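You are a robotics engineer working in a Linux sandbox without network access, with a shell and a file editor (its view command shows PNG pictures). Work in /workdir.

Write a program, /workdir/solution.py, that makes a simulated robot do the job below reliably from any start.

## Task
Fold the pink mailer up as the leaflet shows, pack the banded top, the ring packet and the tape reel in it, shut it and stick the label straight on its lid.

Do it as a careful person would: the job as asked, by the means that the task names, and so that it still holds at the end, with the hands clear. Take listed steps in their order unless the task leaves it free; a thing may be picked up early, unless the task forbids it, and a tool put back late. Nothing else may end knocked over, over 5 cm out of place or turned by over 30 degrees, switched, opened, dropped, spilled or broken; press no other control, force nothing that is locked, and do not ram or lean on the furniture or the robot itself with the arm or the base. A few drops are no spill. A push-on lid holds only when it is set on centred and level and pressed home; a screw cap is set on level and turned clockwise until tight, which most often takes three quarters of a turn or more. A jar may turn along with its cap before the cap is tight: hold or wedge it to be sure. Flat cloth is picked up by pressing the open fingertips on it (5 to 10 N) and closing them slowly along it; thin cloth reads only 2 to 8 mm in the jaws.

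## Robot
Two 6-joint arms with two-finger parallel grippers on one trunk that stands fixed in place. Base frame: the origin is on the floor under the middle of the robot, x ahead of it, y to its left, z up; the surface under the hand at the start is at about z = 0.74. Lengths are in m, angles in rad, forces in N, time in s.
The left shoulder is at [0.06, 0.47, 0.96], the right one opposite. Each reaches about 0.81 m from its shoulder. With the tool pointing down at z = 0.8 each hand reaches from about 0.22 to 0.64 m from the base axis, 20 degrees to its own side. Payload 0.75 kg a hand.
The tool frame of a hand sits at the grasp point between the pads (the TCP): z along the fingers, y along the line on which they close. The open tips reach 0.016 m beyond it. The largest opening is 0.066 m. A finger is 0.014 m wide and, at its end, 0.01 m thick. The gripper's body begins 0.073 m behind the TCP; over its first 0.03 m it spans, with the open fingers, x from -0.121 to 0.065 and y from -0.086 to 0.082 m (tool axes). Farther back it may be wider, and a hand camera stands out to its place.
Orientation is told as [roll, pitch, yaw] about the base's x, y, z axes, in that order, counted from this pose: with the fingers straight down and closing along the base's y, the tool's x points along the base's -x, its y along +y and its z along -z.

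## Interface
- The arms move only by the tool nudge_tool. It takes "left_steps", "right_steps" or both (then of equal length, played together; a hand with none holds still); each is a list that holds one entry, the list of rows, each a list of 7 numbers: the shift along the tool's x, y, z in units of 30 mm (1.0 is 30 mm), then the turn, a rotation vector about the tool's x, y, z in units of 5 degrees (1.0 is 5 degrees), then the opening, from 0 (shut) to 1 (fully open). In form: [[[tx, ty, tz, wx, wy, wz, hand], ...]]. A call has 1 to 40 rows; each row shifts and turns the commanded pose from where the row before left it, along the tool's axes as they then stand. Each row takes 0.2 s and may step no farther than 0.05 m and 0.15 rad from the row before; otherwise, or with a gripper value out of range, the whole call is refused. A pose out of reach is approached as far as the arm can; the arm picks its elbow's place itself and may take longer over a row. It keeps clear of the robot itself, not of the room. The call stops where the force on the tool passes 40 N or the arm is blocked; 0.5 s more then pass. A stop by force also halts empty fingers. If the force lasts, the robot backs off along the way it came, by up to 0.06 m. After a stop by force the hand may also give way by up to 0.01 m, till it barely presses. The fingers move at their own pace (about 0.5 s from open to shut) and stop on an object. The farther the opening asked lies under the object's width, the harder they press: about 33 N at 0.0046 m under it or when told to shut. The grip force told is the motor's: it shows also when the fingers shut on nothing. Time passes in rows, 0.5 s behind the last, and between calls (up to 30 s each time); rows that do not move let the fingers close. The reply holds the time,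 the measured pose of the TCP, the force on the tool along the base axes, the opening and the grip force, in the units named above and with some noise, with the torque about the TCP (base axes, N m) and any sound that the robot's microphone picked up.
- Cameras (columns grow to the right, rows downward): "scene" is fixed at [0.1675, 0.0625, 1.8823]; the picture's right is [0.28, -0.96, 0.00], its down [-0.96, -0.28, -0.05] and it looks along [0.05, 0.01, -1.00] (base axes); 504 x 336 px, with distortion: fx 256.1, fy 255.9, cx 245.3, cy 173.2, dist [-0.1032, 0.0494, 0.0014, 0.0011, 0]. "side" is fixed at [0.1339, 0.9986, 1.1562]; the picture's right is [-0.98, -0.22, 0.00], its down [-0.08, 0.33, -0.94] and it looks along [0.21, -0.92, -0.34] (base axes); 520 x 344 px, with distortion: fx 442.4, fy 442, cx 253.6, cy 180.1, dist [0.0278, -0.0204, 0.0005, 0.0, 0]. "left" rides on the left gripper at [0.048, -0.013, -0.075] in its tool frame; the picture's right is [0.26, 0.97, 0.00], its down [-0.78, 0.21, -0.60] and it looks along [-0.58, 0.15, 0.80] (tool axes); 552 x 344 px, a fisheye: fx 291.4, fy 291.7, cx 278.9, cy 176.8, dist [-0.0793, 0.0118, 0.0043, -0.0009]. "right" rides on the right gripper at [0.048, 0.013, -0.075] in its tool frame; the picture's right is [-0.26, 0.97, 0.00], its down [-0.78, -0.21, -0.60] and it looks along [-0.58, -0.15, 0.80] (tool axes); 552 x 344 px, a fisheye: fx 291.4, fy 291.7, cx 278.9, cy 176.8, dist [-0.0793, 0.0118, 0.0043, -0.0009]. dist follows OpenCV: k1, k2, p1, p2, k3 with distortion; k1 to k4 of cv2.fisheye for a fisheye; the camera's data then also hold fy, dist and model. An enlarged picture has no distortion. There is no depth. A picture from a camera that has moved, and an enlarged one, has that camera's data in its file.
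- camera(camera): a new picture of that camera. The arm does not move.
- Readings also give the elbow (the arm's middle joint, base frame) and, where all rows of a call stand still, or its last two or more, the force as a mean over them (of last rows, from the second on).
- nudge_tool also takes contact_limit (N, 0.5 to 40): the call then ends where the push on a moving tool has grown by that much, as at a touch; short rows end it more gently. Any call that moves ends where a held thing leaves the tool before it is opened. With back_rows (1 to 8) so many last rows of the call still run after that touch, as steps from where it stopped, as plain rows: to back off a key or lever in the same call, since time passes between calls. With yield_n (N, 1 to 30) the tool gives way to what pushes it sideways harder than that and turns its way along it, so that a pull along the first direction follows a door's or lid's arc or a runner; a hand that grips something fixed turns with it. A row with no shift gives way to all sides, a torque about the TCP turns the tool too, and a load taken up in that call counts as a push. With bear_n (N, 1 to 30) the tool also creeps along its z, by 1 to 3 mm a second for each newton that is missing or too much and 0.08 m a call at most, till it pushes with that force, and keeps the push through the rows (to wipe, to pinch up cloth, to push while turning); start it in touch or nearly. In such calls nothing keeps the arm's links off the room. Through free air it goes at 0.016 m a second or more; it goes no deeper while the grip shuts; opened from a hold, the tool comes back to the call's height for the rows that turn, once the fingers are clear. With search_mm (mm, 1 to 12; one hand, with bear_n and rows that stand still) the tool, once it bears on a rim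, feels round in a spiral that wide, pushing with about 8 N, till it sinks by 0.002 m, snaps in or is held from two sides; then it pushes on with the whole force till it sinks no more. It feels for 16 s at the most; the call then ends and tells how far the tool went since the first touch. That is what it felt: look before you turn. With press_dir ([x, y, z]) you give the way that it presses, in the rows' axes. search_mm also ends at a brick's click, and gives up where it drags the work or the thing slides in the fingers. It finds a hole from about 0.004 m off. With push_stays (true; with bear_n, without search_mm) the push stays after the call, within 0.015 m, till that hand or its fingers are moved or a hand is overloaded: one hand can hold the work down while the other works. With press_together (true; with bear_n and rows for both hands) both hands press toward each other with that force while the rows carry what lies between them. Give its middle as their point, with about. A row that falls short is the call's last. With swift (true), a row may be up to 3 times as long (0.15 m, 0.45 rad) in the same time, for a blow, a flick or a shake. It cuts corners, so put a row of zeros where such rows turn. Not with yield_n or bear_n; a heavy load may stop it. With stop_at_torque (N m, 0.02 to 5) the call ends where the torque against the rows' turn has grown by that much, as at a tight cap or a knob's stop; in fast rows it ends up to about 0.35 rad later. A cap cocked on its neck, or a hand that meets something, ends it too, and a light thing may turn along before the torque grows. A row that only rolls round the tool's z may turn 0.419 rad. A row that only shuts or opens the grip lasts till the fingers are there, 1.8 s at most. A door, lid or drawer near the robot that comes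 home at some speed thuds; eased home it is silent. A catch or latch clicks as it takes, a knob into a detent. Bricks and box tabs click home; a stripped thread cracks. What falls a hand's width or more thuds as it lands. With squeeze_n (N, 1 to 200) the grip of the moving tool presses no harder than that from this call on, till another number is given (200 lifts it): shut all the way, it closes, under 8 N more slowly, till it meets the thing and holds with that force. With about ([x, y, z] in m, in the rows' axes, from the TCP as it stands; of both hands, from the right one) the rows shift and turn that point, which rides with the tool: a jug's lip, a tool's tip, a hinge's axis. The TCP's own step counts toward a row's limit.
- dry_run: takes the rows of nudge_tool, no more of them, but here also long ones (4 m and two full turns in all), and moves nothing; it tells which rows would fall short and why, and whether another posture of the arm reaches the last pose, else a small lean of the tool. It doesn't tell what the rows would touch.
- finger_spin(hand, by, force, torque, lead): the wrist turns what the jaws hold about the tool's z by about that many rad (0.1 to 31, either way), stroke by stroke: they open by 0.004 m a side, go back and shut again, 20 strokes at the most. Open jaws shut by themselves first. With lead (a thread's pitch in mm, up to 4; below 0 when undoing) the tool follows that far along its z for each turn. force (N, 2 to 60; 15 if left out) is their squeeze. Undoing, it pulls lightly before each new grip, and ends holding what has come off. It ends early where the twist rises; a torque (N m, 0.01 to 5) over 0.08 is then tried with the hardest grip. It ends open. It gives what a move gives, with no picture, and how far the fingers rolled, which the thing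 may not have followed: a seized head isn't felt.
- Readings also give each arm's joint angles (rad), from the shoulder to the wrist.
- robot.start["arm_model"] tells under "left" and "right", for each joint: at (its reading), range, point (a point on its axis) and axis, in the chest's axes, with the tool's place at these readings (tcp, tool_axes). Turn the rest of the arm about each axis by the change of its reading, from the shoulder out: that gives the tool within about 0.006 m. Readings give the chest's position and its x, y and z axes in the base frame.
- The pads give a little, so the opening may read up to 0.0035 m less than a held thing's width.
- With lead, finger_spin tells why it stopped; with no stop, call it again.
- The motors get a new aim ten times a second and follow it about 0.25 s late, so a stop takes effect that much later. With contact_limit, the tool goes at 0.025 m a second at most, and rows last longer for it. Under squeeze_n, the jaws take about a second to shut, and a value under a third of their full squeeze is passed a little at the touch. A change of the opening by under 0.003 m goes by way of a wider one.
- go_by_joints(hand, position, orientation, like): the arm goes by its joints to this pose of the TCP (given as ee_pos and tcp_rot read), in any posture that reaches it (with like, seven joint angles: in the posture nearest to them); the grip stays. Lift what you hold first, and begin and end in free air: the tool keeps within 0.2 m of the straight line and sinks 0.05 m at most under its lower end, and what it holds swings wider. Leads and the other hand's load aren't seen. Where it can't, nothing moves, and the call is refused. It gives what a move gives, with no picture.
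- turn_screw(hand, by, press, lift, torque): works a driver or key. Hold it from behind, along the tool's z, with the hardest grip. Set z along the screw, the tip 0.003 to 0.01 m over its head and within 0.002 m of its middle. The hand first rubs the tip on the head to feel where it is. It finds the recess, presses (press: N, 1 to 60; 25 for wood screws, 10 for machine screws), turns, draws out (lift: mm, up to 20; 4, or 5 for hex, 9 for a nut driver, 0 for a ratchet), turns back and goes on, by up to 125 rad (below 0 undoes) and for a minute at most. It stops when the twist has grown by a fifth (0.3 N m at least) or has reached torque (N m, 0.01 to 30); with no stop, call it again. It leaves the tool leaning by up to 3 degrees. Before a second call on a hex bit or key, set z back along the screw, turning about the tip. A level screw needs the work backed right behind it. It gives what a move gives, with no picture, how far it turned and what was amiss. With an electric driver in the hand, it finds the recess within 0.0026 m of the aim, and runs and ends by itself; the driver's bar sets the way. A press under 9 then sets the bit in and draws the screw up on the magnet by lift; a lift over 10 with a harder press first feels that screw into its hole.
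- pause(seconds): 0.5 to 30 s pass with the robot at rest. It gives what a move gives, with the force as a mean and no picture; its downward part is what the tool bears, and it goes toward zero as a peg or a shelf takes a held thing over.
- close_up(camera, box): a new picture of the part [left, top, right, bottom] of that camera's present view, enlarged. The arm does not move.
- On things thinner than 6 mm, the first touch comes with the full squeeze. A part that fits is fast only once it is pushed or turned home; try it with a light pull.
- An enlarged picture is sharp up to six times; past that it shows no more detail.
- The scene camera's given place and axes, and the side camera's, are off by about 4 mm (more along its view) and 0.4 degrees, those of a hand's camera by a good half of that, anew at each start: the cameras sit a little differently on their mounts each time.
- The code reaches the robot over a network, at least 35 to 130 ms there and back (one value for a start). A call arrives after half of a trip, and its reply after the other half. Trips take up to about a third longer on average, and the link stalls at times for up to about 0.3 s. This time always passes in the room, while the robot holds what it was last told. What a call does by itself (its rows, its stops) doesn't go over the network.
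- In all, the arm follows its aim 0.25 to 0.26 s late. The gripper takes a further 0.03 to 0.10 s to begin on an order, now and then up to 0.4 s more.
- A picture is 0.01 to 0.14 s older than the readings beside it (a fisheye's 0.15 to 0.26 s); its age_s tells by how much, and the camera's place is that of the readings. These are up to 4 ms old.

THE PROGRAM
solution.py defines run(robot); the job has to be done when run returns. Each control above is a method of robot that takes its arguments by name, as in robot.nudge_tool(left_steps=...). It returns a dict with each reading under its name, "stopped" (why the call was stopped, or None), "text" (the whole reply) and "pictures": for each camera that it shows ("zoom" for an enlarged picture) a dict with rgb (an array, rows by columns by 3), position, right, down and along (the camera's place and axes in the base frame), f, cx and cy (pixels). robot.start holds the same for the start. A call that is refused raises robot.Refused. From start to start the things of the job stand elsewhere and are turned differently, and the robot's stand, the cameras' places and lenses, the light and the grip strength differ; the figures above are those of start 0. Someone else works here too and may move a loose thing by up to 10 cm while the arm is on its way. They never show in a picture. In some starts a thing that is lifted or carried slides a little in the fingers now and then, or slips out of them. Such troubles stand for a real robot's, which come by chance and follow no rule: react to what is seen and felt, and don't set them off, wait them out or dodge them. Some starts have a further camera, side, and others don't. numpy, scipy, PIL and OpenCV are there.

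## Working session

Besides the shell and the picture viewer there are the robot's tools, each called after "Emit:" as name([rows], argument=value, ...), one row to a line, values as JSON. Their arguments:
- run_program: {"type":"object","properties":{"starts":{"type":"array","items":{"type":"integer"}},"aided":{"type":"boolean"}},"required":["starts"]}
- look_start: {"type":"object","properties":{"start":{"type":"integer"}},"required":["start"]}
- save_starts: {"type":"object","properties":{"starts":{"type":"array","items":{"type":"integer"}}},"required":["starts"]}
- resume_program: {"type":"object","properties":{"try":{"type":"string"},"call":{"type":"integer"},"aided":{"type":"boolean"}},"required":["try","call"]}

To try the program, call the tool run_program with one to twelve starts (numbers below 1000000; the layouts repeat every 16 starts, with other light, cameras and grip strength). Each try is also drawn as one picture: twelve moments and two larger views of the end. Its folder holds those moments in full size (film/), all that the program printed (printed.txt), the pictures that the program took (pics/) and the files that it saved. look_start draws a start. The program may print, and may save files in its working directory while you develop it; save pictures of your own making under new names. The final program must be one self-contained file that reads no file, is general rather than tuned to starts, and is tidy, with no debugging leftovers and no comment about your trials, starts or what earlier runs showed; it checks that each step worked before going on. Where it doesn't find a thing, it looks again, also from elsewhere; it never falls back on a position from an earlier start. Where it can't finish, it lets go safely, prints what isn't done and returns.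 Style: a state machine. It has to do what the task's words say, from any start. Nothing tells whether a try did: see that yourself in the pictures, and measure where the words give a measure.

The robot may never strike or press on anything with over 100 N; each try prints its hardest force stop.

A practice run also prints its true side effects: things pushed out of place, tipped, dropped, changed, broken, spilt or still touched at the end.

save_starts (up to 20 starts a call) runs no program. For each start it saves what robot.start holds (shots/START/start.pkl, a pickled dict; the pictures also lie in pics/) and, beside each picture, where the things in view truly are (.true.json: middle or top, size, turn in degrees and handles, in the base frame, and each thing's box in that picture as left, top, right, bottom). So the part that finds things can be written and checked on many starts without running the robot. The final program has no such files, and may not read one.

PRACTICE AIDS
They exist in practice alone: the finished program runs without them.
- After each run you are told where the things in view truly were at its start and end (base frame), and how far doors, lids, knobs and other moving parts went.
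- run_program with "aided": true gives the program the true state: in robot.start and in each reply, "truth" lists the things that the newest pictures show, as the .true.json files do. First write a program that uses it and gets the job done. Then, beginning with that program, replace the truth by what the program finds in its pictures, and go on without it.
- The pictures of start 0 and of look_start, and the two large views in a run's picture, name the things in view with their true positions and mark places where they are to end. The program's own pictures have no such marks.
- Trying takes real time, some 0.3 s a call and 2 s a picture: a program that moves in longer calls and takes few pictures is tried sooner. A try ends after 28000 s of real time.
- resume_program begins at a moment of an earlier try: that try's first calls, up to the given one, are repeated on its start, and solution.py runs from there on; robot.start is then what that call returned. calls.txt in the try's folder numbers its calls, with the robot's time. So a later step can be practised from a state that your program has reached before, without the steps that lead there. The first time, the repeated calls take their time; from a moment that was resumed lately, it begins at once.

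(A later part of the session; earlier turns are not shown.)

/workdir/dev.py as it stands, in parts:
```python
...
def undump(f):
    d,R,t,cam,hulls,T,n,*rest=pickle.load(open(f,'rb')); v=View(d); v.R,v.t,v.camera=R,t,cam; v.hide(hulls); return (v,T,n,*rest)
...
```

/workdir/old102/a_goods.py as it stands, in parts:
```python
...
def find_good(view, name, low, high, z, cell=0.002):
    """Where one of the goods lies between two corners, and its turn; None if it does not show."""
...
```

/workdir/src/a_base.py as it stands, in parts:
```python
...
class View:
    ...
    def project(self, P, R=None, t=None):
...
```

```bash
cd /workdir; sed -n 330,490p src/a_base.py; cat src/a_goods.py
```

```text
    def at(self, P):
        return np.asarray(P, float) * MM @ self.R.T + self.origin

    def local(self, P):
        return (np.asarray(P) - self.origin) @ self.R / MM


# ---------------------------------------------------------------- the mailer as hinged panels

def panel_table():
    """name: (parent, a point of the crease, the way out from it, outline), all as they lie in the flat blank."""
    def both(half):
        return half + [(-u, v) for u, v in half[::-1] if u]

    ear = [(80, 51.7), (120, 51.7), (124, 56), (124, 104), (99.3, 118.3), (80, 119.6)]
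    table = {
        "floor": (None, None, None, both([(83.2, -49), (83.2, 49)])),
        "front": ("floor", (0, -49), (0, -1), both(BLANK_HALF[0] + [(80, -49)])),
        "back": ("floor", (0, 49), (0, 1), both([(80, 49), (80, 122.2)])),
        "lid": ("back", (0, 122.2), (0, 1), both([(72.5, 122.2), (72.5, 217.3)])),
        "tuck": ("lid", (0, 217.3), (0, 1), both([(67, 217.3)] + BLANK_HALF[-1][1:-1]))}
    for side, s in SIGN.items():
        for name, parent, u, outline in (
                ("front ear", "front", 80, [(u, -v) for u, v in ear[::-1]]),
                ("back ear", "back", 80, ear),
                ("wing", "lid", 72.5, [(72.5, 125)] + BLANK_HALF[-2][1:-1] + [(72.5, 210.2)]),
                ("outer", "floor", 83.2, [(83.2, -50.4), (156.2, -50.4), (156.2, 50.4), (83.2, 50.4)]),
                ("top", side + " outer", 156.2, [(156.2, -46.3), (163, -46.3), (163, 46.3), (156.2, 46.3)]),
                ("inner", side + " top", 163, [(163, -46.3), (232.8, -43), (232.8, 43), (163, 46.3)])):
            table[side + " " + name] = (parent, (s * u, 0), (s, 0), [(s * u, v) for u, v in outline[::s]])
    return table


PANELS = panel_table()


def panel_frames(folds):
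    """For each panel, the turn and shift that take it from the flat blank to where these folds (degrees) put it."""
    frames = {"floor": (np.eye(3), np.zeros(3))}
    for name, (parent, crease, out, _) in PANELS.items():
        if parent:
            R0, t0 = frames[parent]
            R, c = turn(vec(out[1], -out[0], 0) * np.radians(folds.get(name, 0))), vec(*crease, CARD / 2)
            frames[name] = R0 @ R, R0 @ (c - R @ c) + t0
    return frames


def panel_rims(step=5):
    """Points round each panel's outline, the directions along it, and the panels they belong to."""
    points, along, owner = [], [], []
    for i, (_, _, _, outline) in enumerate(PANELS.values()):
        corners = np.array(outline, float)
        for a, b in zip(corners, np.roll(corners, -1, 0)):
            n = int(np.ceil(np.linalg.norm(b - a) / step))
            points += [a + (b - a) * t for t in np.arange(n) / n]
            along += [(b - a) / n] * n
            owner += [i] * n
    return np.array(points), np.array(along), np.array(owner)


RIM, RIM_STEP, RIM_OWNER = panel_rims()


def rim_points(place, folds, eye, shift=0.0):
    """The rims of the faces that the mailer turns toward an eye, in the base frame."""
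    frames = panel_frames(folds)
    R, t = (np.array([frames[name][k] for name in PANELS]) for k in (0, 1))
    upper = ((place.local(eye) - t) * R[:, :, 2]).sum(1) > CARD / 2
    flat = np.c_[RIM + shift * RIM_STEP, CARD * upper[RIM_OWNER]]
    return place.at(np.einsum("nij,nj->ni", R[RIM_OWNER], flat) + t[RIM_OWNER])


def silhouette(view, place, folds):
    q = np.round(np.clip(view.project(rim_points(place, folds, view.t)), -2000, 2000) * 16).astype(np.int32)
    mask = np.zeros(view.light.shape, np.uint8)
    for i in range(len(PANELS)):
        cv2.fillPoly(mask, [q[RIM_OWNER == i]], 1, shift=4)
    return mask


def likeness(view, place, folds):
    """How much pink the mailer's silhouette covers, less the bright background that it covers."""
    return float(view.evidence[silhouette(view, place, folds) > 0].sum())


def boundary(view, place, folds):
    """The pixels of the rim points, their outward normals, and which of them lie on the silhouette's edge."""
    mask, P = silhouette(view, place, folds).astype(np.float32), rim_points(place, folds, view.t, 0.5)
    q = view.project(P)
    along = view.project(rim_points(place, folds, view.t, 0.7)) - q
    normal = unit(np.c_[along[:, 1], -along[:, 0]])
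    ahead, behind = (view.sample(mask, q + s * 3 * normal) for s in (1, -1))
    return q, normal * np.sign(behind - ahead)[:, None], (np.abs(behind - ahead) > 0.9) & view.inside(q)


def agreement(view, place, folds):
    """The share of the silhouette's edge, of what is not hidden, that has pink inside it and none outside."""
    q, normal, edge = boundary(view, place, folds)
    step = 5 * MM * view.data["f"] / np.linalg.norm(view.t - place.origin)
    inner, outer = (np.round(view.sample(view.evidence, q[edge] + s * step * normal[edge])) for s in (-1, 1))
    good, bad = (inner > 0) & (outer < 0), (inner < 0) | (outer > 0)
    return good.sum() / (good.sum() + bad.sum() + 5)


def find_mailer(view, place, folds):
    """The place, within 0.15 m and 45 degrees of a given one, where the mailer's silhouette covers the pink best."""
    evidence = cv2.resize(view.evidence, None, fx=0.5, fy=0.5, interpolation=cv2.INTER_AREA)
    middle = place.at((0, 0, 40))
    pixels = (view.project(middle + 0.01 * np.array([EX, EY])) - view.project(middle)) / 0.01 / 2
    reach = int(0.15 * np.linalg.norm(pixels[0]))
    evidence = cv2.copyMakeBorder(evidence, *[reach] * 4, cv2.BORDER_CONSTANT, value=0)
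    best = (-np.inf,)
    for yaw in place.x[2] + np.radians(np.arange(-45, 46, 3)):
        mask = silhouette(view, Place(*place.x[:2], yaw), folds).astype(np.float32)
        score = cv2.matchTemplate(evidence, cv2.resize(mask, None, fx=0.5, fy=0.5, interpolation=cv2.INTER_AREA), cv2.TM_CCORR)
        _, top, _, at = cv2.minMaxLoc(score)
        best = max(best, (top, *(place.x[:2] + np.linalg.solve(pixels.T, vec(*at) - reach)), yaw))
    return Place(*best[1:])


def fit_mailer(view, place, folds, loose, reaches):
    """Fit the place and the folds named in `loose`, each within its span, to the pink edges in a view.
    Gives both, and how uncertain each loose fold is."""
    def model(x):
        return Place(*x[:3]), {**folds, **dict(zip(loose, x[3:]))}

    x = guess = np.r_[place.x, [folds[name] for name in loose]]
    prior = np.r_[0.01, 0.01, 0.08, [20] * len(loose)]
    bounds = np.array([(-np.inf, np.inf)] * 3 + [(low - 1, high + 1) for low, high in loose.values()]).T
    for reach in reaches:
        q, normal, edge = boundary(view, *model(x))
        shift, seen = view.pink_edges(q, normal, reach)
        seen &= edge
        found, normal = (q + normal * shift[:, None])[seen], normal[seen]

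        def misfit(y):
            return np.r_[((view.project(rim_points(*model(y), view.t, 0.5)[seen]) - found) * normal).sum(1),
                         (y - guess) / prior * 0.5]

        fit = least_squares(misfit, x, bounds=bounds, loss="cauchy", f_scale=max(reach / 5, 0.7), x_scale=prior, max_nfev=12)
        x = fit.x
    doubt = np.sqrt(np.diag(np.linalg.inv(fit.jac.T @ fit.jac + np.diag(0.01 / prior ** 2))))
    return *model(x), dict(zip(loose, doubt[3:]))


def measure_mailer(view, place, folds, spans):
    """The mailer's place near a given one, its folds with those in `spans` measured where they show, and how well it fits."""
    fitted = dict(folds)
    trust = 350 * (view.data["f"] * MM / np.linalg.norm(view.t - place.origin)) ** 2
    for reaches in ((20, 10, 5), (6, 4, 3)):
        for name, (low, high) in spans.items():
            believed = np.clip(fitted.get(name, 0), low, high)
            fitted[name] = max([believed, *np.arange(low, high + 1, 3)],
                               key=lambda a: likeness(view, place, {**fitted, name: a}) + trust * (a == believed))
        place, fitted, doubt = fit_mailer(view, place, fitted, spans, reaches)
    return place, {**folds, **{name: fitted[name] for name in spans if doubt[name] < 5}}, agreement(view, place, fitted)


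# ---------------------------------------------------------------- the goods and the label

BOARD = 0.009
GOODS = {"banded top": (115, 50, 17), "ring packet": (58, 42, 16), "tape reel": (50, 50, 16)}


class Plan:
    """A picture laid flat at some height, as lightness, redness and blueness relative to the table's."""

    def __init__(self, view, low, high, z, cell):
        self.xs, self.ys = (np.arange(a, b, cell) for a, b in zip(low, high))
        self.cell = cell / MM
        points = np.stack(np.meshgrid(self.xs, self.ys, [z], indexing="ij"), -1)[:, :, 0]
        q = view.project(points)
        self.seen = view.inside(q) & ((points - view.t) @ view.R[:, 2] > 0.02)
        r, g, b = np.log(cv2.GaussianBlur(view.rgb.astype(np.float32), (0, 0), 0.9) + 4).transpose(2, 0, 1)
        channels = (r + g + b) / 3, r - g, b - g
        table = (view.light > 0.6 * np.percentile(view.light, 90)) & (np.abs(r - g - 0.04) < 0.12)
        self.light, self.red, self.blue = (view.sample(c - np.median(c[table]), q) for c in channels)

    def response(self, evidence, pattern):
        return cv2.filter2D((evidence * self.seen).astype(np.float32), -1, pattern.astype(np.float32),
                            borderType=cv2.BORDER_CONSTANT)

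    def grid(self, reach, yaw=0.0):
        """The cells of a pattern in mm, along and across a direction."""
        steps = np.arange(-int(reach / self.cell), int(reach / self.cell) + 1) * self.cell
        x, y = np.meshgrid(steps, steps, indexing="ij")
        return x * np.cos(yaw) + y * np.sin(yaw), y * np.cos(yaw) - x * np.sin(yaw)

    def peak(self, score):
        i, j = np.unravel_index(score.argmax(), score.shape)
        return float(score[i, j]), self.xs[i], self.ys[j]

    def rectangle(self, evidence, length, width, gap=0):
        """The best (score, x, y, yaw) for a rectangle of evidence with none round it nor in a gap across its middle."""
        def attempt(yaw):
            along, across = np.abs(self.grid(np.hypot(length, width) / 2 + 10, yaw))
            out = np.maximum(along - length / 2, across - width / 2)
            inside = ramp(-np.maximum(out, gap / 2 - along if gap else out), -self.cell / 2, self.cell / 2)
            return *self.peak(self.response(evidence, (inside - (1 - inside) * (out < 8)) / inside.sum())), yaw

        best = max(attempt(yaw) for yaw in np.radians(np.arange(0, 180, 8)))
        return max(attempt(best[3] + step) for step in np.radians(np.arange(-5, 5.1, 1)))

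    def disc(self, evidence, diameter):
        """The best (score, x, y, 0) for a disc of evidence that is lighter than what is round it."""
        x, y = self.grid(diameter / 2 + 6)
        radius = np.hypot(x, y) + 1e-6
        rim, inside = ramp(np.abs(radius - diameter / 2), 2.5, 1), radius < diameter / 2 - 2
        slope = np.gradient(cv2.GaussianBlur(self.light, (0, 0), 1.2 / self.cell), self.cell)
        steep = np.hypot(*slope) + 0.01
        edge = -sum(self.response(s / steep, rim * d / radius / rim.sum()) for s, d in zip(slope, (x, y)))
        return *self.peak(edge * self.response(evidence, inside / inside.sum())), 0.0


def find_good(view, name, low, high, z, cell=0.002):
    """Where one of the goods lies between two corners, and its turn; None if it does not show."""
    plan, (length, width, _) = Plan(view, low, high, z, cell), GOODS[name]
    if name == "banded top":
        gold = ramp(plan.blue, -0.09, -0.16) * ramp(plan.red, 0.24, 0.18) * ramp(plan.red, -0.12, -0.05)
        found = plan.rectangle(gold * ramp(plan.light, -1.2, -0.9), length, width, gap=42)
    elif name == "ring packet":
        found = plan.rectangle(ramp(plan.blue, 0.01, 0.05) * ramp(plan.red, -0.08, -0.18), length, width)
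    else:
        white = ramp(plan.light, -0.4, -0.2) * ramp(np.abs(plan.red), 0.14, 0.09) * ramp(plan.blue, -0.12, -0.07)
        found = plan.disc(white, width)
    return vec(*found[1:]) if found[0] > 0.35 else None


def on_board(view, point):
    """Whether the green board shows at a point."""
    plan = Plan(view, point - 0.008, point + 0.008, TABLE + BOARD, MM)
    return (plan.red[plan.seen] < -0.18).sum() > 0.15 * plan.seen.sum()


def board_edge(plan):
    """The least y at which the green board shows."""
    green = cv2.erode(((plan.red < -0.18) & (plan.blue < 0) & plan.seen).astype(np.uint8), np.ones((3, 3), np.uint8))
    columns = np.flatnonzero(green[plan.xs < 0.5].sum(0) > 2)
    return plan.ys[columns[0] - 1] if len(columns) else np.inf


def footprint(name, spot):
    half = vec(*GOODS[name][:2]) * MM / 2
    return corners(-half, half, 0) @ rot_z(spot[2]).T + vec(*spot[:2], 0)


def free_spot(plan, name, spot, others, least_y):
    """The level, empty place nearest to a thing at which it lies beyond `least_y` and there is room for the fingers."""
    radius = np.hypot(*GOODS[name][:2]) * MM / 2
    disc = np.hypot(*plan.grid(radius / MM + 8)) < radius / MM + 8
    green = plan.response(plan.red < -0.18, disc / disc.sum())
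    bare = plan.response((np.abs(plan.red) < 0.1) & (np.abs(plan.blue) < 0.1), disc / disc.sum())
    x, y = np.meshgrid(plan.xs, plan.ys, indexing="ij")
    cost = np.hypot(x - spot[0], y - spot[1]) + 3 * (1 - np.maximum(green, bare))
    for other, at in others.items():
        cost += 5 * np.maximum(0, radius + np.hypot(*GOODS[other][:2]) * MM / 2 + 0.02 - np.hypot(x - at[0], y - at[1]))
    cost[(y < least_y + radius) | (y > 0.58) | (x < 0.28) | (x > 0.5)] = np.inf
    i, j = np.unravel_index(cost.argmin(), cost.shape)
    return vec(x[i, j], y[i, j], TABLE + 0.003 + BOARD * (green[i, j] > 0.1))


FEEDER_TOP = TABLE + 0.075
LABEL_PINCH = (17, -35)
LABEL_DROOP = np.radians(2)


def find_label(view, low, high, cell=0.002, yaws=np.arange(-42, 43, 6)):
    """The place of the label on its dark feeder, with v along it toward its top line; None if it does not show."""
    plan = Plan(view, low, high, FEEDER_TOP, cell)
    light = np.clip(plan.light, -1.2, -0.05)

    def attempt(yaw):
        v, u = plan.grid(95, yaw)
        label = ramp(np.maximum(np.abs(u) - 30, np.abs(v) - 42.5), plan.cell / 2, -plan.cell / 2)
        top = (np.abs(u) < 52) & (v > -10) & (v < 68)
        weight, pattern = top / top.sum(), (label - label[top].mean()) / label[top].std()
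        spread = np.sqrt(np.abs(plan.response(light ** 2, weight) - plan.response(light, weight) ** 2) + 0.08 ** 2)
        return *plan.peak(plan.response(light, weight * pattern) / spread), yaw

    best = max(attempt(yaw) for yaw in np.radians(yaws))
    best = max(attempt(best[3] + step) for step in np.radians(np.arange(-4, 4.1, 1)))
    return Place(*best[1:]) if best[0] > 0.75 else None


def label_outline():
    t = np.linspace(-0.9, 0.9, 25)
    sides = [(np.c_[30 * s + 0 * t, 42.5 * t], (s, 0)) for s in (1, -1)] + [(np.c_[30 * t, 42.5 * s + 0 * t], (0, s)) for s in (1, -1)]
    return np.concatenate([P for P, _ in sides]), np.concatenate([np.tile([*N, 0], (len(t), 1)) for _, N in sides])


def fit_label(view, place, centre, slope):
    """The label over the pink lid, near `centre` in the mailer's frame and rising by `slope` along u and v.
    Gives how far it is off along u and v (mm) and its turn, or None if it does not show."""
    P, N = label_outline()
    P = np.c_[P / np.sqrt(1 + slope ** 2), P / np.sqrt(1 + slope ** 2) @ slope]

    def outline(x):
        return place.at(P @ rot_z(x[2]).T + centre + [x[0], x[1], 0])

    x = np.zeros(3)
    for reach in (24, 12, 6, 4):
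        seen, edge, normal = view.match_outline(outline(x), -N @ (place.R @ rot_z(x[2])).T, reach)
        if seen.sum() < 30:
            return None
        fit = least_squares(lambda y: np.r_[((view.project(outline(y)[seen]) - edge) * normal).sum(1), y * [0.05, 0.05, 2]],
                            x, loss="cauchy", f_scale=reach / 6, x_scale=[1, 1, 0.02])
        x = fit.x
    return x if (np.abs(fit.fun[:-3]) < 1.5).sum() > 35 else None
```

```bash
cd /workdir; f() { sed -e 's/LBE[0-9]* //;s/LFE[0-9]* //;s/RBE[0-9]* //;s/RFE[0-9]* //;s/LO90 //;s/RO90 //' | cut -c1-${1:-210}; }; echo 74; grep -E "^4(4[3-9]|5[0-6]) " runs/102_start74/trace.txt | f; grep -n "STOP" runs/102_start74/notes.txt | cut -c1-220; echo 79; grep -E "overfold_front|break_cr" runs/102_start79/trace.txt | f;  echo 82; grep -E "overfold_front|break_cr" runs/102_start82/trace.txt | f; grep -E "TROUBLE|==|look" runs/102_start82/notes.txt | sed -n 8,50p | cut -c1-160
```

```text
74
444 t918 >peel<stick_label: R(425,-129,120) e(51,-4,-43) F(-1,2,2) w66 | LT94 RI85 RW89 RT94 | box(-2,4,1) y-0.2 t0 top(-3,11,11) y-88 t0 packet(0,14,28) y-179 t0 reel(-1,14,44) y-116 t0 label(356,-80,75) y-90 
445 t919 peel<stick_label: R(408,-124,79) e(1,2,0) F(1,1,4) w20 | LT94 RI85 RW89 RT94 | box(-2,4,1) y-0.2 t0 top(-3,11,11) y-88 t0 packet(0,14,28) y-179 t0 reel(-1,14,44) y-116 t0 label(356,-80,75) y-90 t0
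446 t920 peel<stick_label: R(408,-124,79) e(1,1,0) F(0,1,2) w20 | LT94 RI85 RW89 RT94 | box(-2,4,1) y-0.2 t0 top(-3,11,11) y-88 t0 packet(0,14,28) y-179 t0 reel(-1,14,44) y-116 t0 label(356,-80,75) y-90 t0
447 t921 peel<stick_label: R(408,-124,79) e(1,2,0) F(2,1,2) w20 | LT94 RI85 RW89 RT94 | box(-2,4,1) y-0.2 t0 top(-3,11,11) y-88 t0 packet(0,14,28) y-179 t0 reel(-1,14,44) y-116 t0 label(356,-80,75) y-90 t0
448 t921 peel<stick_label: R(407,-124,79) e(0,1,0) F(2,2,2) w20 | LT94 RI85 RW89 RT94 | box(-2,4,1) y-0.2 t0 top(-3,11,11) y-88 t0 packet(0,14,28) y-179 t0 reel(-1,14,44) y-116 t0 label(356,-80,75) y-90 t0
449 t922 peel<stick_label: R(406,-124,79) e(34,-8,-81) F(2,1,0) w20 | LT94 RI85 RW89 RT94 | box(-2,4,1) y-0.2 t0 top(-3,11,11) y-88 t0 packet(0,14,28) y-179 t0 reel(-1,14,44) y-116 t0 label(356,-80,75) y-90 t0
450 t924 lay_label<stick_label: R(374,-115,77) e(341,-83,-29) F(-1,2,-3) w0 | F89 LT94 RI85 RW89 RT94 | box(-2,4,1) y-0.2 t0 top(-3,11,11) y-88 t0 packet(0,14,28) y-179 t0 reel(-1,14,44) y-116 t0 label(350,-78,
454 t927 put_back<let_go: R(375,-117,97) e(3,-1,0) F(0,-2,4) w0 | F89 LT94 RI85 RW89 RT94 | box(-2,4,1) y-0.2 t0 
455 t928 withdraw<let_go: R(377,-117,95) e(2,-1,-1) F(-1,1,2) w13 | F89 LT94 RI85 RW89 RT94 | box(-2,4,1) y-0.2 t0 
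456 t930 withdraw<let_go: R(454,-122,140) e(1,-2,-2) F(0,1,-6) w13 | LI85 LW91 LT94 RT94 | box(-2,4,1) y-0.2 t0 
51:  [253] STOP roll_flap<roll_side stopped in row 25 (right hand): the held thing left the tool; the commanded pose is now the measured one
96:  [417] STOP tuck_in<shut stopped in row 4 (left hand): the held thing left the tool; the commanded pose is now the measured one
103:  [450] STOP lay_label<stick_label stopped in row 4 (right hand): the force on the tool passed its limit at 40 N (the readings are from after the stop); the commanded pose is now the measured one
79
95 t160 >pin<break_creases: L(-21,-75,100) e(195,-53,-30) F(-6,-4,1) w39 R(44,166,37) e(0,0,-4) F(3,-4,2) w66 | RW4 | box(3,-12,16) y1.8 t6 
96 t162 pin<break_creases: L(-21,-76,16) e(-1,-1,0) F(1,1,3) w0 R(44,166,37) e(0,0,-4) F(1,-1,1) w66 | RW4 | box(3,-12,16) y1.8 t6 
97 t164 pin<break_creases: L(-21,-76,4) e(-1,-1,-2) F(-1,-1,16) w0 R(44,166,37) e(0,0,-4) F(-2,4,2) w66 | B4 F7 RW8 | box(2,-11,8) y2.8 t7 
98 t168 swing_fork<break_creases: L(-21,-76,4) e(-1,-1,-2) F(-2,0,19) w0 R(53,49,197) e(4,7,0) F(-6,9,-4) w66 | B9 F48 LO3 Lid4 RW18 | box(3,-27,38) y1.8 t48 
99 t172 swing_fork<break_creases: L(-21,-76,4) e(-1,-1,-2) F(-1,0,16) w0 R(46,163,58) e(2,0,-2) F(7,-10,4) w66 | F14 LO3 RW9 | box(3,-12,13) y2.8 t14 
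100 t173 unpin<break_creases: L(-21,-76,6) e(0,0,0) F(4,2,0) w0 R(44,164,58) e(2,0,-1) F(6,-10,3) w66 | F14 LO3 RW9 | box(2,-12,13) y2.9 t14 
101 t176 unpin<break_creases: L(-22,-75,96) e(0,0,0) F(1,1,-5) w0 R(44,164,58) e(1,0,-2) F(5,-9,3) w66 | F15 RW9 | box(1,-12,14) y1.9 t13 
102 t177 >pin<break_creases: L(0,-30,100) e(21,46,5) F(-5,-4,2) w0 R(44,164,58) e(1,0,-2) F(5,-9,3) w66 | F15 RW9 | box(1,-12,14) y1.9 t13 
103 t179 pin<break_creases: L(-1,-28,16) e(-1,0,0) F(-3,-3,4) w0 R(44,164,59) e(1,1,-1) F(4,-7,3) w66 | F15 RW12 | box(1,-12,13) y2.9 t13 
104 t181 pin<break_creases: L(0,-25,6) e(0,3,0) F(-4,-4,17) w0 R(44,164,57) e(1,0,-3) F(3,-5,2) w66 | B12 F15 Lid4 RW30 | box(1,-9,1) y2.9 t0 
105 t185 swing_fork<break_creases: L(0,-26,6) e(0,2,0) F(-4,-4,18) w0 R(61,56,122) e(7,11,4) F(-4,9,-3) w66 | B66 F15 Lid7 RW14 | box(1,-9,1) y2.9 t0 
106 t188 swing_fork<break_creases: L(0,-25,5) e(0,3,-1) F(-4,-3,18) w0 R(45,155,62) e(1,-1,0) F(6,-10,4) w66 | B26 F15 RW12 | box(2,-9,1) y2.9 t0 
107 t191 leave_fork<break_creases: L(0,-25,5) e(0,3,-1) F(-3,-3,19) w0 R(141,156,118) e(2,0,1) F(-4,7,-5) w66 | B26 F15 RW12 | box(2,-9,1) y2.9 t0 
132 t262 >overfold_front<fold_front: L(-146,18,5) e(-1,-1,-1) F(3,6,9) w66 R(22,-95,104) e(-465,-15,-183) F(10,-4,1) w66 | B80 F16 LI19 | box(0,1,2) y-0.2 t0 
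133 t265 overfold_front<fold_front: L(-146,18,6) e(-1,0,0) F(2,6,8) w66 R(24,-91,16) e(2,1,-1) F(-2,1,3) w66 | B80 F16 LI19 | box(0,1,2) y-0.2 t0 
134 t267 overfold_front<fold_front: L(-148,19,6) e(-3,0,0) F(2,5,9) w66 R(21,-60,57) e(-4,-9,-1) F(-14,3,-4) w40 | B80 F44 LI19 LO3 | box(-5,21,10) y6.8 t4 
135 t269 overfold_front<fold_front: L(-151,21,7) e(-5,2,1) F(-1,4,7) w65 R(22,2,39) e(-3,-9,-1) F(11,-7,3) w33 | B79 F54 LI19 | box(-12,55,3) y19.8 t1 
136 t290 overfold_front<fold_front: L(-151,21,6) e(-6,2,0) F(0,3,8) w65 R(22,6,36) e(-3,-5,-3) F(3,-2,1) w33 | B79 F53 LI19 | box(-13,58,4) y20.8 t2 
137 t296 overfold_front<fold_front: L(-151,21,6) e(-6,2,0) F(-1,3,10) w65 R(190,-100,152) e(0,0,2) F(-8,3,-1) w33 | B78 F27 LI19 | box(-13,58,2) y20.8 t0 
172 t348 >overfold_front<fold_front: L(-144,-2,6) e(0,-1,0) F(3,4,11) w65 R(21,-89,112) e(-454,54,-179) F(9,-5,2) w66 | B78 F27 LI19 | box(0,0,2) y-0.1 t0 
173 t351 overfold_front<fold_front: L(-144,-2,6) e(0,-1,0) F(3,3,12) w65 R(22,-87,24) e(1,0,-2) F(2,-1,3) w66 | B78 F27 LI19 | box(0,0,2) y-0.1 t0 
174 t353 overfold_front<fold_front: L(-144,-2,6) e(0,-1,0) F(1,4,11) w66 R(19,-60,56) e(-6,-10,-2) F(-13,5,-5) w40 | B78 F60 LI19 | box(0,2,5) y0.9 t2 
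175 t355 overfold_front<fold_front: L(-145,-1,6) e(-1,0,0) F(2,3,12) w66 R(16,2,43) e(-9,-9,3) F(8,-8,6) w33 | B78 F135 LI19 | box(-1,6,1) y1.9 t0 
176 t376 overfold_front<fold_front: L(-145,-1,6) e(-1,0,0) F(1,-1,12) w66 R(15,4,43) e(-10,-8,3) F(3,-4,4) w33 | B78 F137 LFE-3 LI19 RFE-3 | box(-1,7,1) y1.9 t0 
177 t382 overfold_front<fold_front: L(-145,-2,6) e(-1,-1,0) F(0,0,13) w66 R(190,-99,151) e(0,1,1) F(-7,5,-2) w33 | B78 F81 LI19 | box(-1,7,1) y1.9 t0 
82
97 t185 >pin<break_creases: L(-21,-75,100) e(195,-52,-29) F(-7,-4,1) w39 R(45,164,39) e(1,-1,-2) F(4,-5,3) w66 | RW3 | box(5,-9,20) y1.6 t7 
98 t187 pin<break_creases: L(-20,-76,15) e(0,-1,-1) F(1,0,3) w0 R(44,165,38) e(1,-1,-3) F(2,-4,2) w66 | RW3 | box(5,-8,20) y1.6 t7 
99 t189 pin<break_creases: L(-21,-76,2) e(-1,-1,-4) F(-2,-1,14) w0 R(44,164,38) e(0,-1,-3) F(2,-4,2) w66 | B4 F8 RW9 | box(4,-8,8) y2.6 t8 
100 t194 swing_fork<break_creases: L(-20,-77,3) e(0,-2,-3) F(-3,0,14) w0 R(53,48,195) e(4,5,-1) F(-3,9,-2) w66 | B8 F51 RW18 | box(5,-26,40) y2.6 t51 
101 t197 swing_fork<break_creases: L(-21,-76,2) e(-1,-1,-4) F(-2,0,15) w0 R(44,162,58) e(1,-1,-2) F(4,-7,4) w66 | F15 RW10 | box(4,-9,14) y2.6 t15 
102 t198 unpin<break_creases: L(-21,-77,4) e(0,-1,-2) F(8,5,-4) w0 R(44,163,58) e(0,-1,-2) F(4,-6,3) w66 | F15 RW10 | box(3,-10,14) y2.7 t15 
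103 t201 unpin<break_creases: L(-20,-77,95) e(1,0,1) F(0,1,-6) w0 R(45,164,58) e(1,0,-2) F(4,-6,3) w66 | F16 RW10 | box(3,-10,15) y2.7 t14 
104 t202 >pin<break_creases: L(1,-29,101) e(21,48,7) F(-3,-3,1) w0 R(44,164,58) e(1,0,-2) F(2,-5,3) w66 | F16 RW10 | box(3,-10,15) y2.7 t14 
105 t204 pin<break_creases: L(-1,-28,15) e(-1,0,-1) F(-5,-3,4) w0 R(44,164,58) e(1,1,-1) F(3,-4,2) w66 | F16 RW10 | box(3,-10,15) y2.7 t14 
106 t205 pin<break_creases: L(0,-26,16) e(0,2,0) F(4,2,-4) w0 R(44,164,58) e(1,1,-1) F(2,-5,2) w66 | F16 RW10 | box(3,-10,15) y2.7 t14 
107 t206 pin<break_creases: L(0,-28,17) e(0,0,1) F(7,5,-6) w0 R(44,164,58) e(1,1,-1) F(3,-3,3) w66 | F16 RW10 | box(3,-10,15) y2.7 t14 
108 t208 pin<break_creases: L(0,-27,3) e(0,1,-3) F(-3,-2,16) w0 R(44,164,57) e(1,1,-3) F(1,-4,2) w66 | B13 F16 Lid4 RW29 | box(3,-8,2) y2.7 t0 
109 t212 swing_fork<break_creases: L(0,-27,3) e(0,1,-3) F(-6,-3,16) w0 R(59,55,119) e(5,10,2) F(-3,9,-4) w66 | B71 F16 Lid5 RW13 | box(3,-8,1) y2.7 t0 
110 t216 swing_fork<break_creases: L(0,-27,3) e(0,1,-3) F(-4,-2,16) w0 R(44,154,59) e(0,-2,-3) F(3,-8,3) w66 | B28 F16 RW12 | box(3,-8,1) y2.7 t0 
111 t218 leave_fork<break_creases: L(0,-27,3) e(0,1,-3) F(-1,0,16) w0 R(140,155,118) e(0,-1,0) F(-3,8,-6) w66 | B28 F16 RW12 | box(3,-8,1) y2.7 t0 
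189 t443 >overfold_front<fold_front: L(-146,0,1) e(-2,-1,-5) F(5,6,5) w66 R(23,-94,102) e(-392,1,-187) F(7,-3,2) w66 | B80 F18 LI20 | box(2,-4,1) y-0.1 t0 
190 t445 overfold_front<fold_front: L(-146,0,1) e(-2,-1,-5) F(5,5,5) w66 R(23,-92,15) e(1,1,-2) F(-2,1,2) w66 | B80 F18 LI20 | box(1,-4,1) y-0.1 t0 
191 t448 overfold_front<fold_front: L(-148,1,2) e(-4,0,-4) F(3,4,6) w66 R(22,-58,58) e(-3,-7,0) F(-9,3,-4) w40 | B80 F49 LI20 LO3 | box(1,11,11) y4.9 t5 
192 t450 overfold_front<fold_front: L(-151,3,1) e(-7,2,-5) F(0,4,6) w65 R(22,7,38) e(-3,-5,-1) F(10,-7,3) w34 | B79 F54 LI15 | box(-8,55,3) y20.9 t1 
193 t471 overfold_front<fold_front: L(-152,2,1) e(-8,0,-5) F(1,3,6) w65 R(22,10,38) e(-3,-1,-2) F(3,-3,1) w34 | B79 F51 LI15 | box(-13,60,4) y22.9 t2 
194 t477 overfold_front<fold_front: L(-152,2,1) e(-8,0,-5) F(0,2,7) w65 R(188,-100,150) e(-2,0,0) F(-6,3,-2) w33 | B79 F27 LI15 | box(-13,60,2) y22.9 t0 
225 t529 >overfold_front<fold_front: L(-148,-4,1) e(-3,-4,-5) F(4,5,2) w66 R(22,-90,109) e(-373,50,-182) F(6,-4,1) w66 | B79 F26 LI16 | box(2,-4,2) y0.0 t0 
226 t531 overfold_front<fold_front: L(-149,-4,1) e(-3,-4,-5) F(3,4,0) w66 R(21,-88,23) e(0,0,-1) F(-2,1,4) w66 | B79 F26 LI16 | box(2,-4,2) y0.0 t0 
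227 t534 overfold_front<fold_front: L(-149,-3,2) e(-4,-3,-4) F(2,4,4) w66 R(23,-54,58) e(-2,-3,0) F(-9,5,-4) w40 | B78 F44 LI16 LO3 | box(3,22,7) y9.0 t3 
228 t536 overfold_front<fold_front: L(-155,3,1) e(-9,3,-5) F(3,6,2) w65 R(22,5,40) e(-3,-6,0) F(11,-11,7) w33 | B79 F28 LI13 | box(-30,77,2) y28.0 t0 
229 t557 overfold_front<fold_front: L(-156,4,3) e(-10,4,-3) F(-1,4,3) w65 R(19,5,40) e(-6,-6,0) F(6,-8,6) w33 | B80 F28 LI13 LT-3 | box(-31,78,2) y29.0 t0 
230 t563 overfold_front<fold_front: L(-152,0,3) e(-7,-1,-3) F(0,3,3) w65 R(190,-100,151) e(0,0,1) F(-5,4,-2) w33 | B80 F27 LI12 LT-3 | box(-27,73,2) y28.0 t0 
  [64] look (0,0,0) 0.98  ||  | box(3,-4,2) y-0.3 t0
  [70] look (1,3,0) 0.98  ||  | box(3,-3,1) y-0.2 t0
  [121] look (-4,0,3) 0.96 B30 || B28 F16 LI20 | box(3,-4,1) y-0.2 t0
== [121] t233 fold_back
  [122] look (0,0,0) 0.96 B30 || B28 F16 LI20 | box(3,-4,1) y-0.2 t0
  [125] look (-18,-3,-6) 0.92 B26 || B25 F18 LI20 | box(3,-3,2) y0.3 t0
  [134] look (-9,-3,-2) 0.89 B26 || B25 F18 LI20 | box(3,-3,2) y-0.5 t0
  [145] look (-29,0,-11) 0.98 B58 || LI20 | box(3,-3,2) y0.6 t0
  [149] look (0,0,0) 0.98 B58 || B58 F18 LI20 | box(3,-3,1) y0.6 t0
  [159] look (-8,-7,-3) 0.94 B60 || B60 F18 LI20 | box(2,-4,2) y-0.1 t0
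  [171] look (-4,1,-1) 0.98 B77 || LI20 | box(3,-3,2) y-0.5 t0
  [175] look (0,0,0) 0.97 B77 || B76 F18 LI20 | box(2,-4,2) y-0.4 t0
  [184] look (0,0,0) 0.97 B86 || B84 F18 LI20 | box(3,-4,2) y-0.3 t0
== [184] t436 fold_front
  [185] look (0,0,0) 0.96 B86 || B84 F18 LI20 | box(3,-4,2) y-0.3 t0
  [188] look (-9,-2,-2) 0.97 B81 || B80 F18 LI20 | box(2,-4,2) y-0.1 t0
  [199] look (60,8,22) 0.92 B80 F26 || LI16 | box(2,-5,2) y-0.0 t0
  [203] look (1,-1,0) 0.90 B80 F25 || B79 F27 LI16 | box(1,-4,2) y0.1 t0
  [203] TROUBLE Trouble('the front wall does not stand') fold_front:125
== [210] t501 fold_front
  [211] look (0,0,0) 0.92 B80 F26 || LI16 | box(2,-4,2) y-0.0 t0
  [215] look (0,0,0) 0.89 B80 F25 || B79 F27 LI16 | box(1,-4,2) y0.1 t0
  [224] look (20,-4,7) 0.98 B79 F25 || B79 F26 LI16 | box(2,-3,2) y0.0 t0
  [235] look (-13,-10,7) 0.14 B49 F76 || LI16 | box(-9,79,2) y22.2 t0
  [237] look (1,2,2) 0.93 B81 F26 || LI16 | box(0,-4,2) y0.2 t0
  [243] look (0,0,0) 0.91 B81 F25 || B80 F27 LI16 | box(1,-5,2) y0.4 t0
  [243] TROUBLE Trouble('the front wall does not stand') fold_front:125
== [249] t591 fold_front
  [250] look (0,0,0) 0.93 B81 F26 || LI16 | box(1,-4,2) y0.3 t0
  [255] look (1,0,0) 0.91 B81 F25 || B80 F27 LI16 | box(0,-4,2) y0.4 t0
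  [255] TROUBLE Refusal('the right hand cannot reach a pose it needs') pin:177<drag:216<fold_front:121
== [261] t609 fold_front
  [262] look (0,0,0) 0.93 B81 F26 || LI16 | box(1,-4,1) y0.2 t0
  [267] look (1,-1,0) 0.91 B81 F25 || B80 F27 LI16 | box(0,-5,2) y0.3 t0
  [267] TROUBLE Refusal('the right hand cannot reach a pose it needs') pin:177<drag:216<fold_front:121
```

```bash
cd /workdir; for d in runs/10[0-2]_start*; do grep -E "overfold_front" $d/trace.txt | head -4 | awk -v d=$d 'NR==2{printf "%s %s %s %s | ", d,$4,$5,$6} NR==3{n=split($0,a,"|"); match(a[2],/F[0-9]+/); printf "%s %s | ", substr(a[2],RSTART,RLENGTH), a[3]} NR==4{n=split($0,a,"|"); match(a[2],/F[0-9]+/); print substr(a[2],RSTART,RLENGTH), a[3]}'; done; grep -E "^44[0-3] " runs/102_start74/trace.txt | cut -c1-100;  sed -n 97,104p runs/102_start74/notes.txt | cut -c1-200; sed -n 445,453p runs/102_start74/calls.txt | cut -c1-200
```

```text
runs/101_start60 L(-142,6,5) e(0,1,-1) F(0,-1,19) | F59  box(-3,4,3) y1.4 t1  | F136  box(-2,5,1) y1.4 t0 
runs/101_start61 L(-145,0,6) e(0,0,0) F(-2,-1,23) | F60  box(-1,2,2) y0.7 t0  | F139  box(-1,2,1) y0.7 t0 
runs/101_start62 L(-134,4,5) e(0,0,-1) F(-3,-7,24) | F58  box(1,-1,4) y0.4 t1  | F136  box(1,-1,1) y0.4 t0 
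runs/101_start63 L(-135,-10,5) e(0,0,-1) F(1,2,16) | F58  box(1,4,3) y1.4 t1  | F136  box(1,4,1) y1.4 t0 
runs/101_start64 L(-133,8,7) e(1,0,1) F(-2,-3,20) | F62  box(-4,5,2) y0.7 t0  | F138  box(-4,6,1) y0.7 t0 
runs/101_start65 L(-134,0,5) e(0,-1,-1) F(-2,-5,19) | F57  box(6,2,4) y0.1 t1  | F137  box(7,2,1) y0.1 t0 
runs/101_start66 L(-145,-2,2) e(-1,0,-4) F(4,3,11) | F60  box(1,1,2) y1.5 t1  | F137  box(1,2,1) y1.5 t0 
runs/101_start67 L(-136,0,7) e(0,1,1) F(-4,-6,24) | F61  box(0,-7,2) y-0.2 t0  | F139  box(0,-6,1) y-0.2 t0 
runs/101_start69 L(-147,4,6) e(0,0,0) F(-3,-2,24) | F60  box(-6,-5,3) y1.0 t1  | F138  box(-6,-4,1) y1.0 t0 
runs/101_start70 L(-146,4,4) e(1,0,-2) F(-4,-7,22) | F58  box(5,3,4) y0.7 t2  | F137  box(6,4,1) y1.7 t0 
runs/101_start71 L(-142,0,6) e(0,1,0) F(-7,-7,22) | F57  box(-4,5,4) y2.1 t2  | F137  box(-3,6,1) y2.1 t0 
runs/102_start72 L(-138,-1,7) e(0,0,1) F(-2,-3,25) | F60  box(-3,-1,2) y0.7 t0  | F138  box(-3,-1,1) y0.7 t0 
runs/102_start73 L(-141,0,5) e(0,0,-1) F(-2,1,21) | F59  box(0,-6,2) y0.8 t0  | F138  box(0,-5,1) y0.8 t0 
runs/102_start74 L(-136,-2,5) e(0,0,-1) F(-2,-2,20) | F60  box(-3,4,3) y1.2 t1  | F138  box(-3,4,1) y1.2 t0 
runs/102_start75 L(-139,-1,8) e(0,-1,2) F(4,5,13) | F60  box(-1,0,2) y0.8 t1  | F137  box(-2,2,1) y1.8 t0 
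runs/102_start76 L(-143,2,5) e(0,0,-1) F(-4,-4,24) | F60  box(-3,7,3) y1.1 t1  | F136  box(-3,7,1) y1.1 t0 
runs/102_start77 L(-138,2,5) e(0,0,-1) F(-2,0,21) | F58  box(-1,5,2) y1.3 t0  | F138  box(-1,5,1) y1.3 t0 
runs/102_start78 L(-145,1,5) e(0,1,-1) F(-1,-5,20) | F57  box(1,0,3) y-0.1 t1  | F136  box(1,1,1) y0.9 t0 
runs/102_start79 L(-146,18,6) e(-1,0,0) F(2,6,8) | F44  box(-5,21,10) y6.8 t4  | F54  box(-12,55,3) y19.8 t1 
runs/102_start80 L(-139,3,8) e(0,1,2) F(-4,-3,23) | F60  box(-5,7,3) y0.8 t1  | F138  box(-5,8,1) y0.8 t0 
runs/102_start81 L(-144,1,5) e(0,0,-1) F(-2,-3,22) | F61  box(6,1,4) y-0.2 t2  | F138  box(6,2,1) y-0.2 t0 
runs/102_start82 L(-146,0,1) e(-2,-1,-5) F(5,5,5) | F49  box(1,11,11) y4.9 t5  | F54  box(-8,55,3) y20.9 t1 
runs/102_start83 L(-133,-4,7) e(0,1,1) F(-7,-6,26) | F60  box(2,-3,3) y0.3 t1  | F138  box(2,-2,1) y0.3 t0 
441 t912 >peel<stick_label: R(374,-125,163) e(-277,73,-148) F(0,1,2) w0 | LO90 LT94 RBE89 RFE89 RI85
442 t914 peel<stick_label: R(374,-125,163) e(0,0,0) F(0,2,2) w66 | LO90 LT94 RBE89 RFE89 RI85 RW89 R
== [421] t877 press_home
  [424] look (-12,5,-1) 0.93 B89 Lid95 Tk82 || LBE89 LFE90 LI85 LW91 LO90 LT94 RT94 | box(-3,3,1) y0.3 t0
  [427] ASIDE (2,-3,0) 0.98 B91 F89 Lid84 Tk88 || B91 F89 LBE89 LFE90 LI85 LW91 LO90 LT94 Lid92 | box(-6,1,1) y0.5 t0
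  [436] ASIDE (0,-3,0) 0.96 B90 F89 Lid97 Tk82 || B91 F89 LBE89 LFE90 LI85 LW91 LO90 LT94 Lid92 | box(-6,1,1) y0.6 t0
== [436] t904 stick_label
  [438] look (-3,1,1) 0.89 B89 || LBE89 LFE90 LI85 LW91 LO90 LT94 RT94 | box(-2,4,1) y-0.2 t0
  [450] STOP lay_label<stick_label stopped in row 4 (right hand): the force on the tool passed its limit at 40 N (the readings are from after the stop); the commanded pose is now the measured one
  [450] TROUBLE Trouble('stopped in row 4 (right hand): the force on the tool passed its limit at 40 N (the readings are from after the stop); the commanded pose is now the measured one') lay_label:72
445 919.1 s nudge_tool
446 919.9 s nudge_tool
447 920.6 s nudge_tool
448 921.4 s nudge_tool
449 922.2 s nudge_tool
450 923.5 s nudge_tool
451 923.6 s close_up
452 923.7 s camera
453 923.7 s close_up
```

```bash
cd /workdir; f() { sed -e 's/LBE[0-9]* //;s/LFE[0-9]* //;s/RBE[0-9]* //;s/RFE[0-9]* //;s/LO90 //;s/RO90 //' | cut -c1-${1:-210}; }; echo 75; grep -E "find|TROUBLE" runs/102_start75/notes.txt | tail -12 | cut -c1-200; ls runs/102_start75/v*pick* ; echo 80;  grep -E "^32[2-9] " runs/102_start80/trace.txt | f; echo 78; grep -E "roll_flap" runs/102_start78/trace.txt | tail -12| f; grep -E "ASIDE|look|==" runs/102_start78/notes.txt | sed -n 45,70p | f 170
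```

```text
75
  find tape reel left [0.357 0.286 0.   ] [0.354, 0.288, 0.757]
  find tape reel left [0.304 0.282 0.   ] [0.354, 0.288, 0.757]
  [334] TROUBLE Trouble('the tape reel has been moved') pick:536<lay_in:564<pack:195
  find tape reel left [0.357 0.287 0.   ] [0.354, 0.288, 0.757]
  find tape reel left [0.407 0.225 0.   ] [0.354, 0.288, 0.757]
  [350] TROUBLE Trouble('the tape reel has been moved') pick:536<lay_in:564<pack:195
  find tape reel left [0.357 0.285 0.   ] [0.354, 0.288, 0.757]
  find tape reel left [0.405 0.225 0.   ] [0.354, 0.288, 0.757]
  [365] TROUBLE Trouble('the tape reel has been moved') pick:536<lay_in:564<pack:195
  find tape reel left [0.356 0.287 0.   ] [0.354, 0.288, 0.757]
  find tape reel left [0.403 0.225 0.   ] [0.354, 0.288, 0.757]
  [380] TROUBLE Trouble('the tape reel has been moved') pick:536<lay_in:564<pack:195
runs/102_start75/v288_pick.pkl
runs/102_start75/v294_pick.pkl
runs/102_start75/v308_pick.pkl
runs/102_start75/v313_pick.pkl
runs/102_start75/v330_pick.pkl
runs/102_start75/v334_pick.pkl
runs/102_start75/v346_pick.pkl
runs/102_start75/v350_pick.pkl
runs/102_start75/v361_pick.pkl
runs/102_start75/v365_pick.pkl
runs/102_start75/v376_pick.pkl
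runs/102_start75/v380_pick.pkl
80
323 t692 >hover<pick: L(-332,-131,102) e(259,83,-210) F(1,0,4) w49 | F91 LI85 LT94 | box(-5,5,1) y0.2 t0 top(-7,10,11) y-90 t0 packet(-6,10,28) y-2 t0 reel(-340,-119,17) y-98 t0 label(366,-79,75) y-91 t0
325 t695 pick<lay_in: L(-334,-119,41) e(0,2,1) F(0,2,4) w63 | F91 LI85 LT94 | box(-5,5,1) y0.2 t0 top(-7,10,11) y-90 t0 packet(-6,10,28) y-2 t0 reel(-340,-119,17) y-98 t0 label(366,-79,75) y-91 t0
326 t696 pick<lay_in: L(-334,-122,39) e(0,-1,-1) F(1,1,3) w63 | F91 LI85 LT94 | box(-5,5,1) y0.2 t0 top(-7,10,11) y-90 t0 packet(-6,10,28) y-2 t0 reel(-340,-119,17) y-98 t0 label(366,-79,75) y-91 t0
327 t697 pick<lay_in: L(-334,-121,39) e(0,-1,-1) F(1,1,3) w63 | F91 LI85 LT94 | box(-5,5,1) y0.2 t0 top(-7,10,11) y-90 t0 packet(-6,10,28) y-2 t0 reel(-340,-119,17) y-98 t0 label(366,-79,75) y-91 t0
329 t698 pick<lay_in: L(-334,-121,35) e(0,0,23) F(1,2,4) w63 | F91 LI85 LT94 | box(-5,5,1) y0.2 t0 top(-7,10,11) y-90 t0 packet(-6,10,28) y-2 t0 reel(-340,-119,17) y-98 t0 label(366,-79,75) y-91 t0
78
318 t712 >fly_die<roll_flap: L(-73,-16,78) e(-1,-1,-2) F(-1,0,20) w48 R(238,-41,213) e(56,-42,-19) F(-5,6,-1) w66 | B84 F91 LI86 LT93 | box(4,-2,2) y0.0 t1 
319 t714 roll_flap<roll_side: L(-73,-16,78) e(-1,-1,-2) F(-1,1,21) w48 R(216,-43,80) e(1,0,0) F(-1,2,4) w66 | F91 LI86 LT93 RI16 RT4 | box(4,-3,2) y0.0 t1 
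320 t720 roll_flap<roll_side: L(-74,-16,78) e(-1,-1,-2) F(-1,-1,21) w48 R(68,-15,15) e(2,1,-5) F(-7,3,2) w39 | LI86 LT94 RI62 RT95 | box(1,-1,1) y0.0 t0 
321 t722 roll_flap<roll_side: L(-74,-15,79) e(-1,0,-1) F(-1,0,20) w48 R(80,-18,19) e(0,-2,-6) F(-17,8,-10) w9 | LI86 LT94 RI112 RT68 | box(2,-2,2) y-1.0 t1 
322 t725 roll_flap<roll_side: L(-73,-16,79) e(-1,0,-1) F(0,1,20) w48 R(80,-19,18) e(-2,-3,-2) F(-7,2,1) w9 | LI86 LT94 RI110 RT70 | box(3,-3,1) y-1.0 t0 
323 t727 roll_flap<roll_side: L(-73,-16,78) e(-1,0,-2) F(0,0,20) w48 R(75,-15,22) e(2,1,0) F(13,-6,2) w24 | LI86 LT94 RI109 RT69 | box(4,-3,2) y-1.0 t0 
324 t729 roll_flap<roll_side: L(-73,-16,78) e(-1,0,-2) F(0,0,21) w48 R(78,-17,104) e(-1,-1,4) F(-1,0,-5) w33 | LI86 LT94 RI109 RT69 | box(4,-3,2) y-1.0 t0 
325 t734 roll_flap<roll_side: L(-73,-16,78) e(-1,-1,-2) F(0,0,19) w48 R(75,-16,77) e(0,0,0) F(-7,5,29) w0 | LI86 LT94 RI109 RT70 | box(4,-3,1) y-1.0 t0 
326 t737 roll_flap<roll_side: L(-73,-16,78) e(-1,-1,-2) F(-1,-1,21) w48 R(79,-18,133) e(-1,-2,3) F(-2,1,-3) w32 | F91 LI85 LT94 RI109 RT70 | box(4,-3,2) y-1.0 t0 
346 t766 >fly_die<roll_flap: L(-76,-17,78) e(-1,-2,-2) F(0,-3,18) w47 R(144,-13,181) e(-40,-10,-60) F(-1,1,3) w66 | B84 F91 LI85 LT94 | box(2,-2,2) y-0.6 t0 
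368 t798 >fly_die<roll_flap: L(-79,-15,78) e(-2,0,-2) F(-1,-2,18) w48 R(144,-14,180) e(-40,-12,-60) F(-1,1,3) w66 | B85 F91 LI85 LT94 | box(1,-2,2) y-0.8 t1 
388 t828 >fly_die<roll_flap: L(-77,-15,78) e(0,-1,-2) F(0,-1,19) w48 R(144,-13,180) e(-41,-11,-61) F(0,2,3) w66 | B85 F91 LI85 LT94 | box(1,-1,2) y-0.3 t0 
  [285] look (0,0,0) 0.97 B85 || LI100 LT80 | box(1,-1,1) y-0.0 t0
  [291] look (0,0,0) 0.97 B85 || B84 F82 LI91 LT88 | box(1,-1,2) y-0.1 t0
  [306] look (0,3,0) 0.98 B85 RO41 || B84 F83 LI89 LT91 | box(5,-1,3) y-0.1 t1
== [306] t693 erect_walls right side 83
  [307] look (0,0,0) 0.97 B85 RO41 || B84 F83 LI89 LT91 | box(5,-1,3) y0.0 t1
  [310] ASIDE (2,-1,0) 0.94 B86 F81 || B84 F83 LI89 LT91 | box(3,-3,3) y-0.4 t1
  [317] ASIDE (-1,-2,0) 0.96 B85 F90 || B84 F91 LI86 LT93 | box(1,-2,2) y-0.2 t1
== [317] t709 roll_side right
== [336] t751 erect_walls right side 84
  [337] look (-4,1,0) 0.92 B85 RO89 || LI85 LT94 | box(2,-1,1) y-0.3 t0
  [342] look (0,0,0) 0.95 B85 || B84 F91 LI85 LT94 | box(2,-1,2) y-0.6 t0
  [345] ASIDE (1,0,0) 0.97 B85 F91 || B84 F91 LI85 LT94 | box(2,-2,2) y-0.3 t0
== [345] t763 roll_side right
== [356] t782 erect_walls right side 84
  [357] look (-4,3,0) 0.93 B85 RO89 || LI85 LT94 | box(3,-1,1) y-0.7 t0
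  [364] look (0,-1,0) 0.93 B85 || B85 F91 LI85 LT94 | box(1,-1,2) y-0.8 t0
  [367] ASIDE (1,2,0) 0.96 B85 F91 || B85 F91 LI85 LT94 | box(3,-2,2) y-0.7 t1
== [367] t795 roll_side right
== [378] t814 erect_walls right side 84
  [379] look (-1,1,0) 0.96 B85 RO49 || LI85 LT94 | box(3,-1,1) y-0.1 t0
  [384] look (0,-1,0) 0.97 B85 RO49 || B85 F91 LI85 LT94 | box(1,-1,2) y-0.3 t0
  [387] ASIDE (0,0,0) 0.97 B85 F91 || B85 F91 LI85 LT94 | box(2,-1,2) y-0.1 t0
== [387] t825 roll_side right
```

```bash
cd /workdir; cat > t33.py <<'EOF'
from dev import *
import glob
ims=[]
for f in ['runs/102_start75/v334_pick.pkl','runs/102_start75/v350_pick.pkl']:
    v,T,n,*r=undump(f); c=np.array(T['tape reel']['centre'])
    s=find_good(v,'tape reel',c[:2]-0.09,c[:2]+0.09,TABLE+0.02,MM); print(s,c)
    im=v.rgb[:,:,::-1].copy()
    for P,col in ((c[:2],(0,255,0)),(s[:2],(0,0,255))):
        a=np.linspace(0,6.28,40); q=v.project(np.c_[P[0]+0.025*np.cos(a),P[1]+0.025*np.sin(a),0*a+TABLE+0.02])
        for x in q: cv2.circle(im,tuple(x.astype(int).tolist()),1,col,-1)
    ims.append(im)
cv2.imwrite('v/a.png',np.hstack(ims))
EOF
python t33.py
```

```text
[0.304 0.282 0.   ] [0.354 0.288 0.757]
[0.407 0.225 0.   ] [0.354 0.288 0.757]
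```

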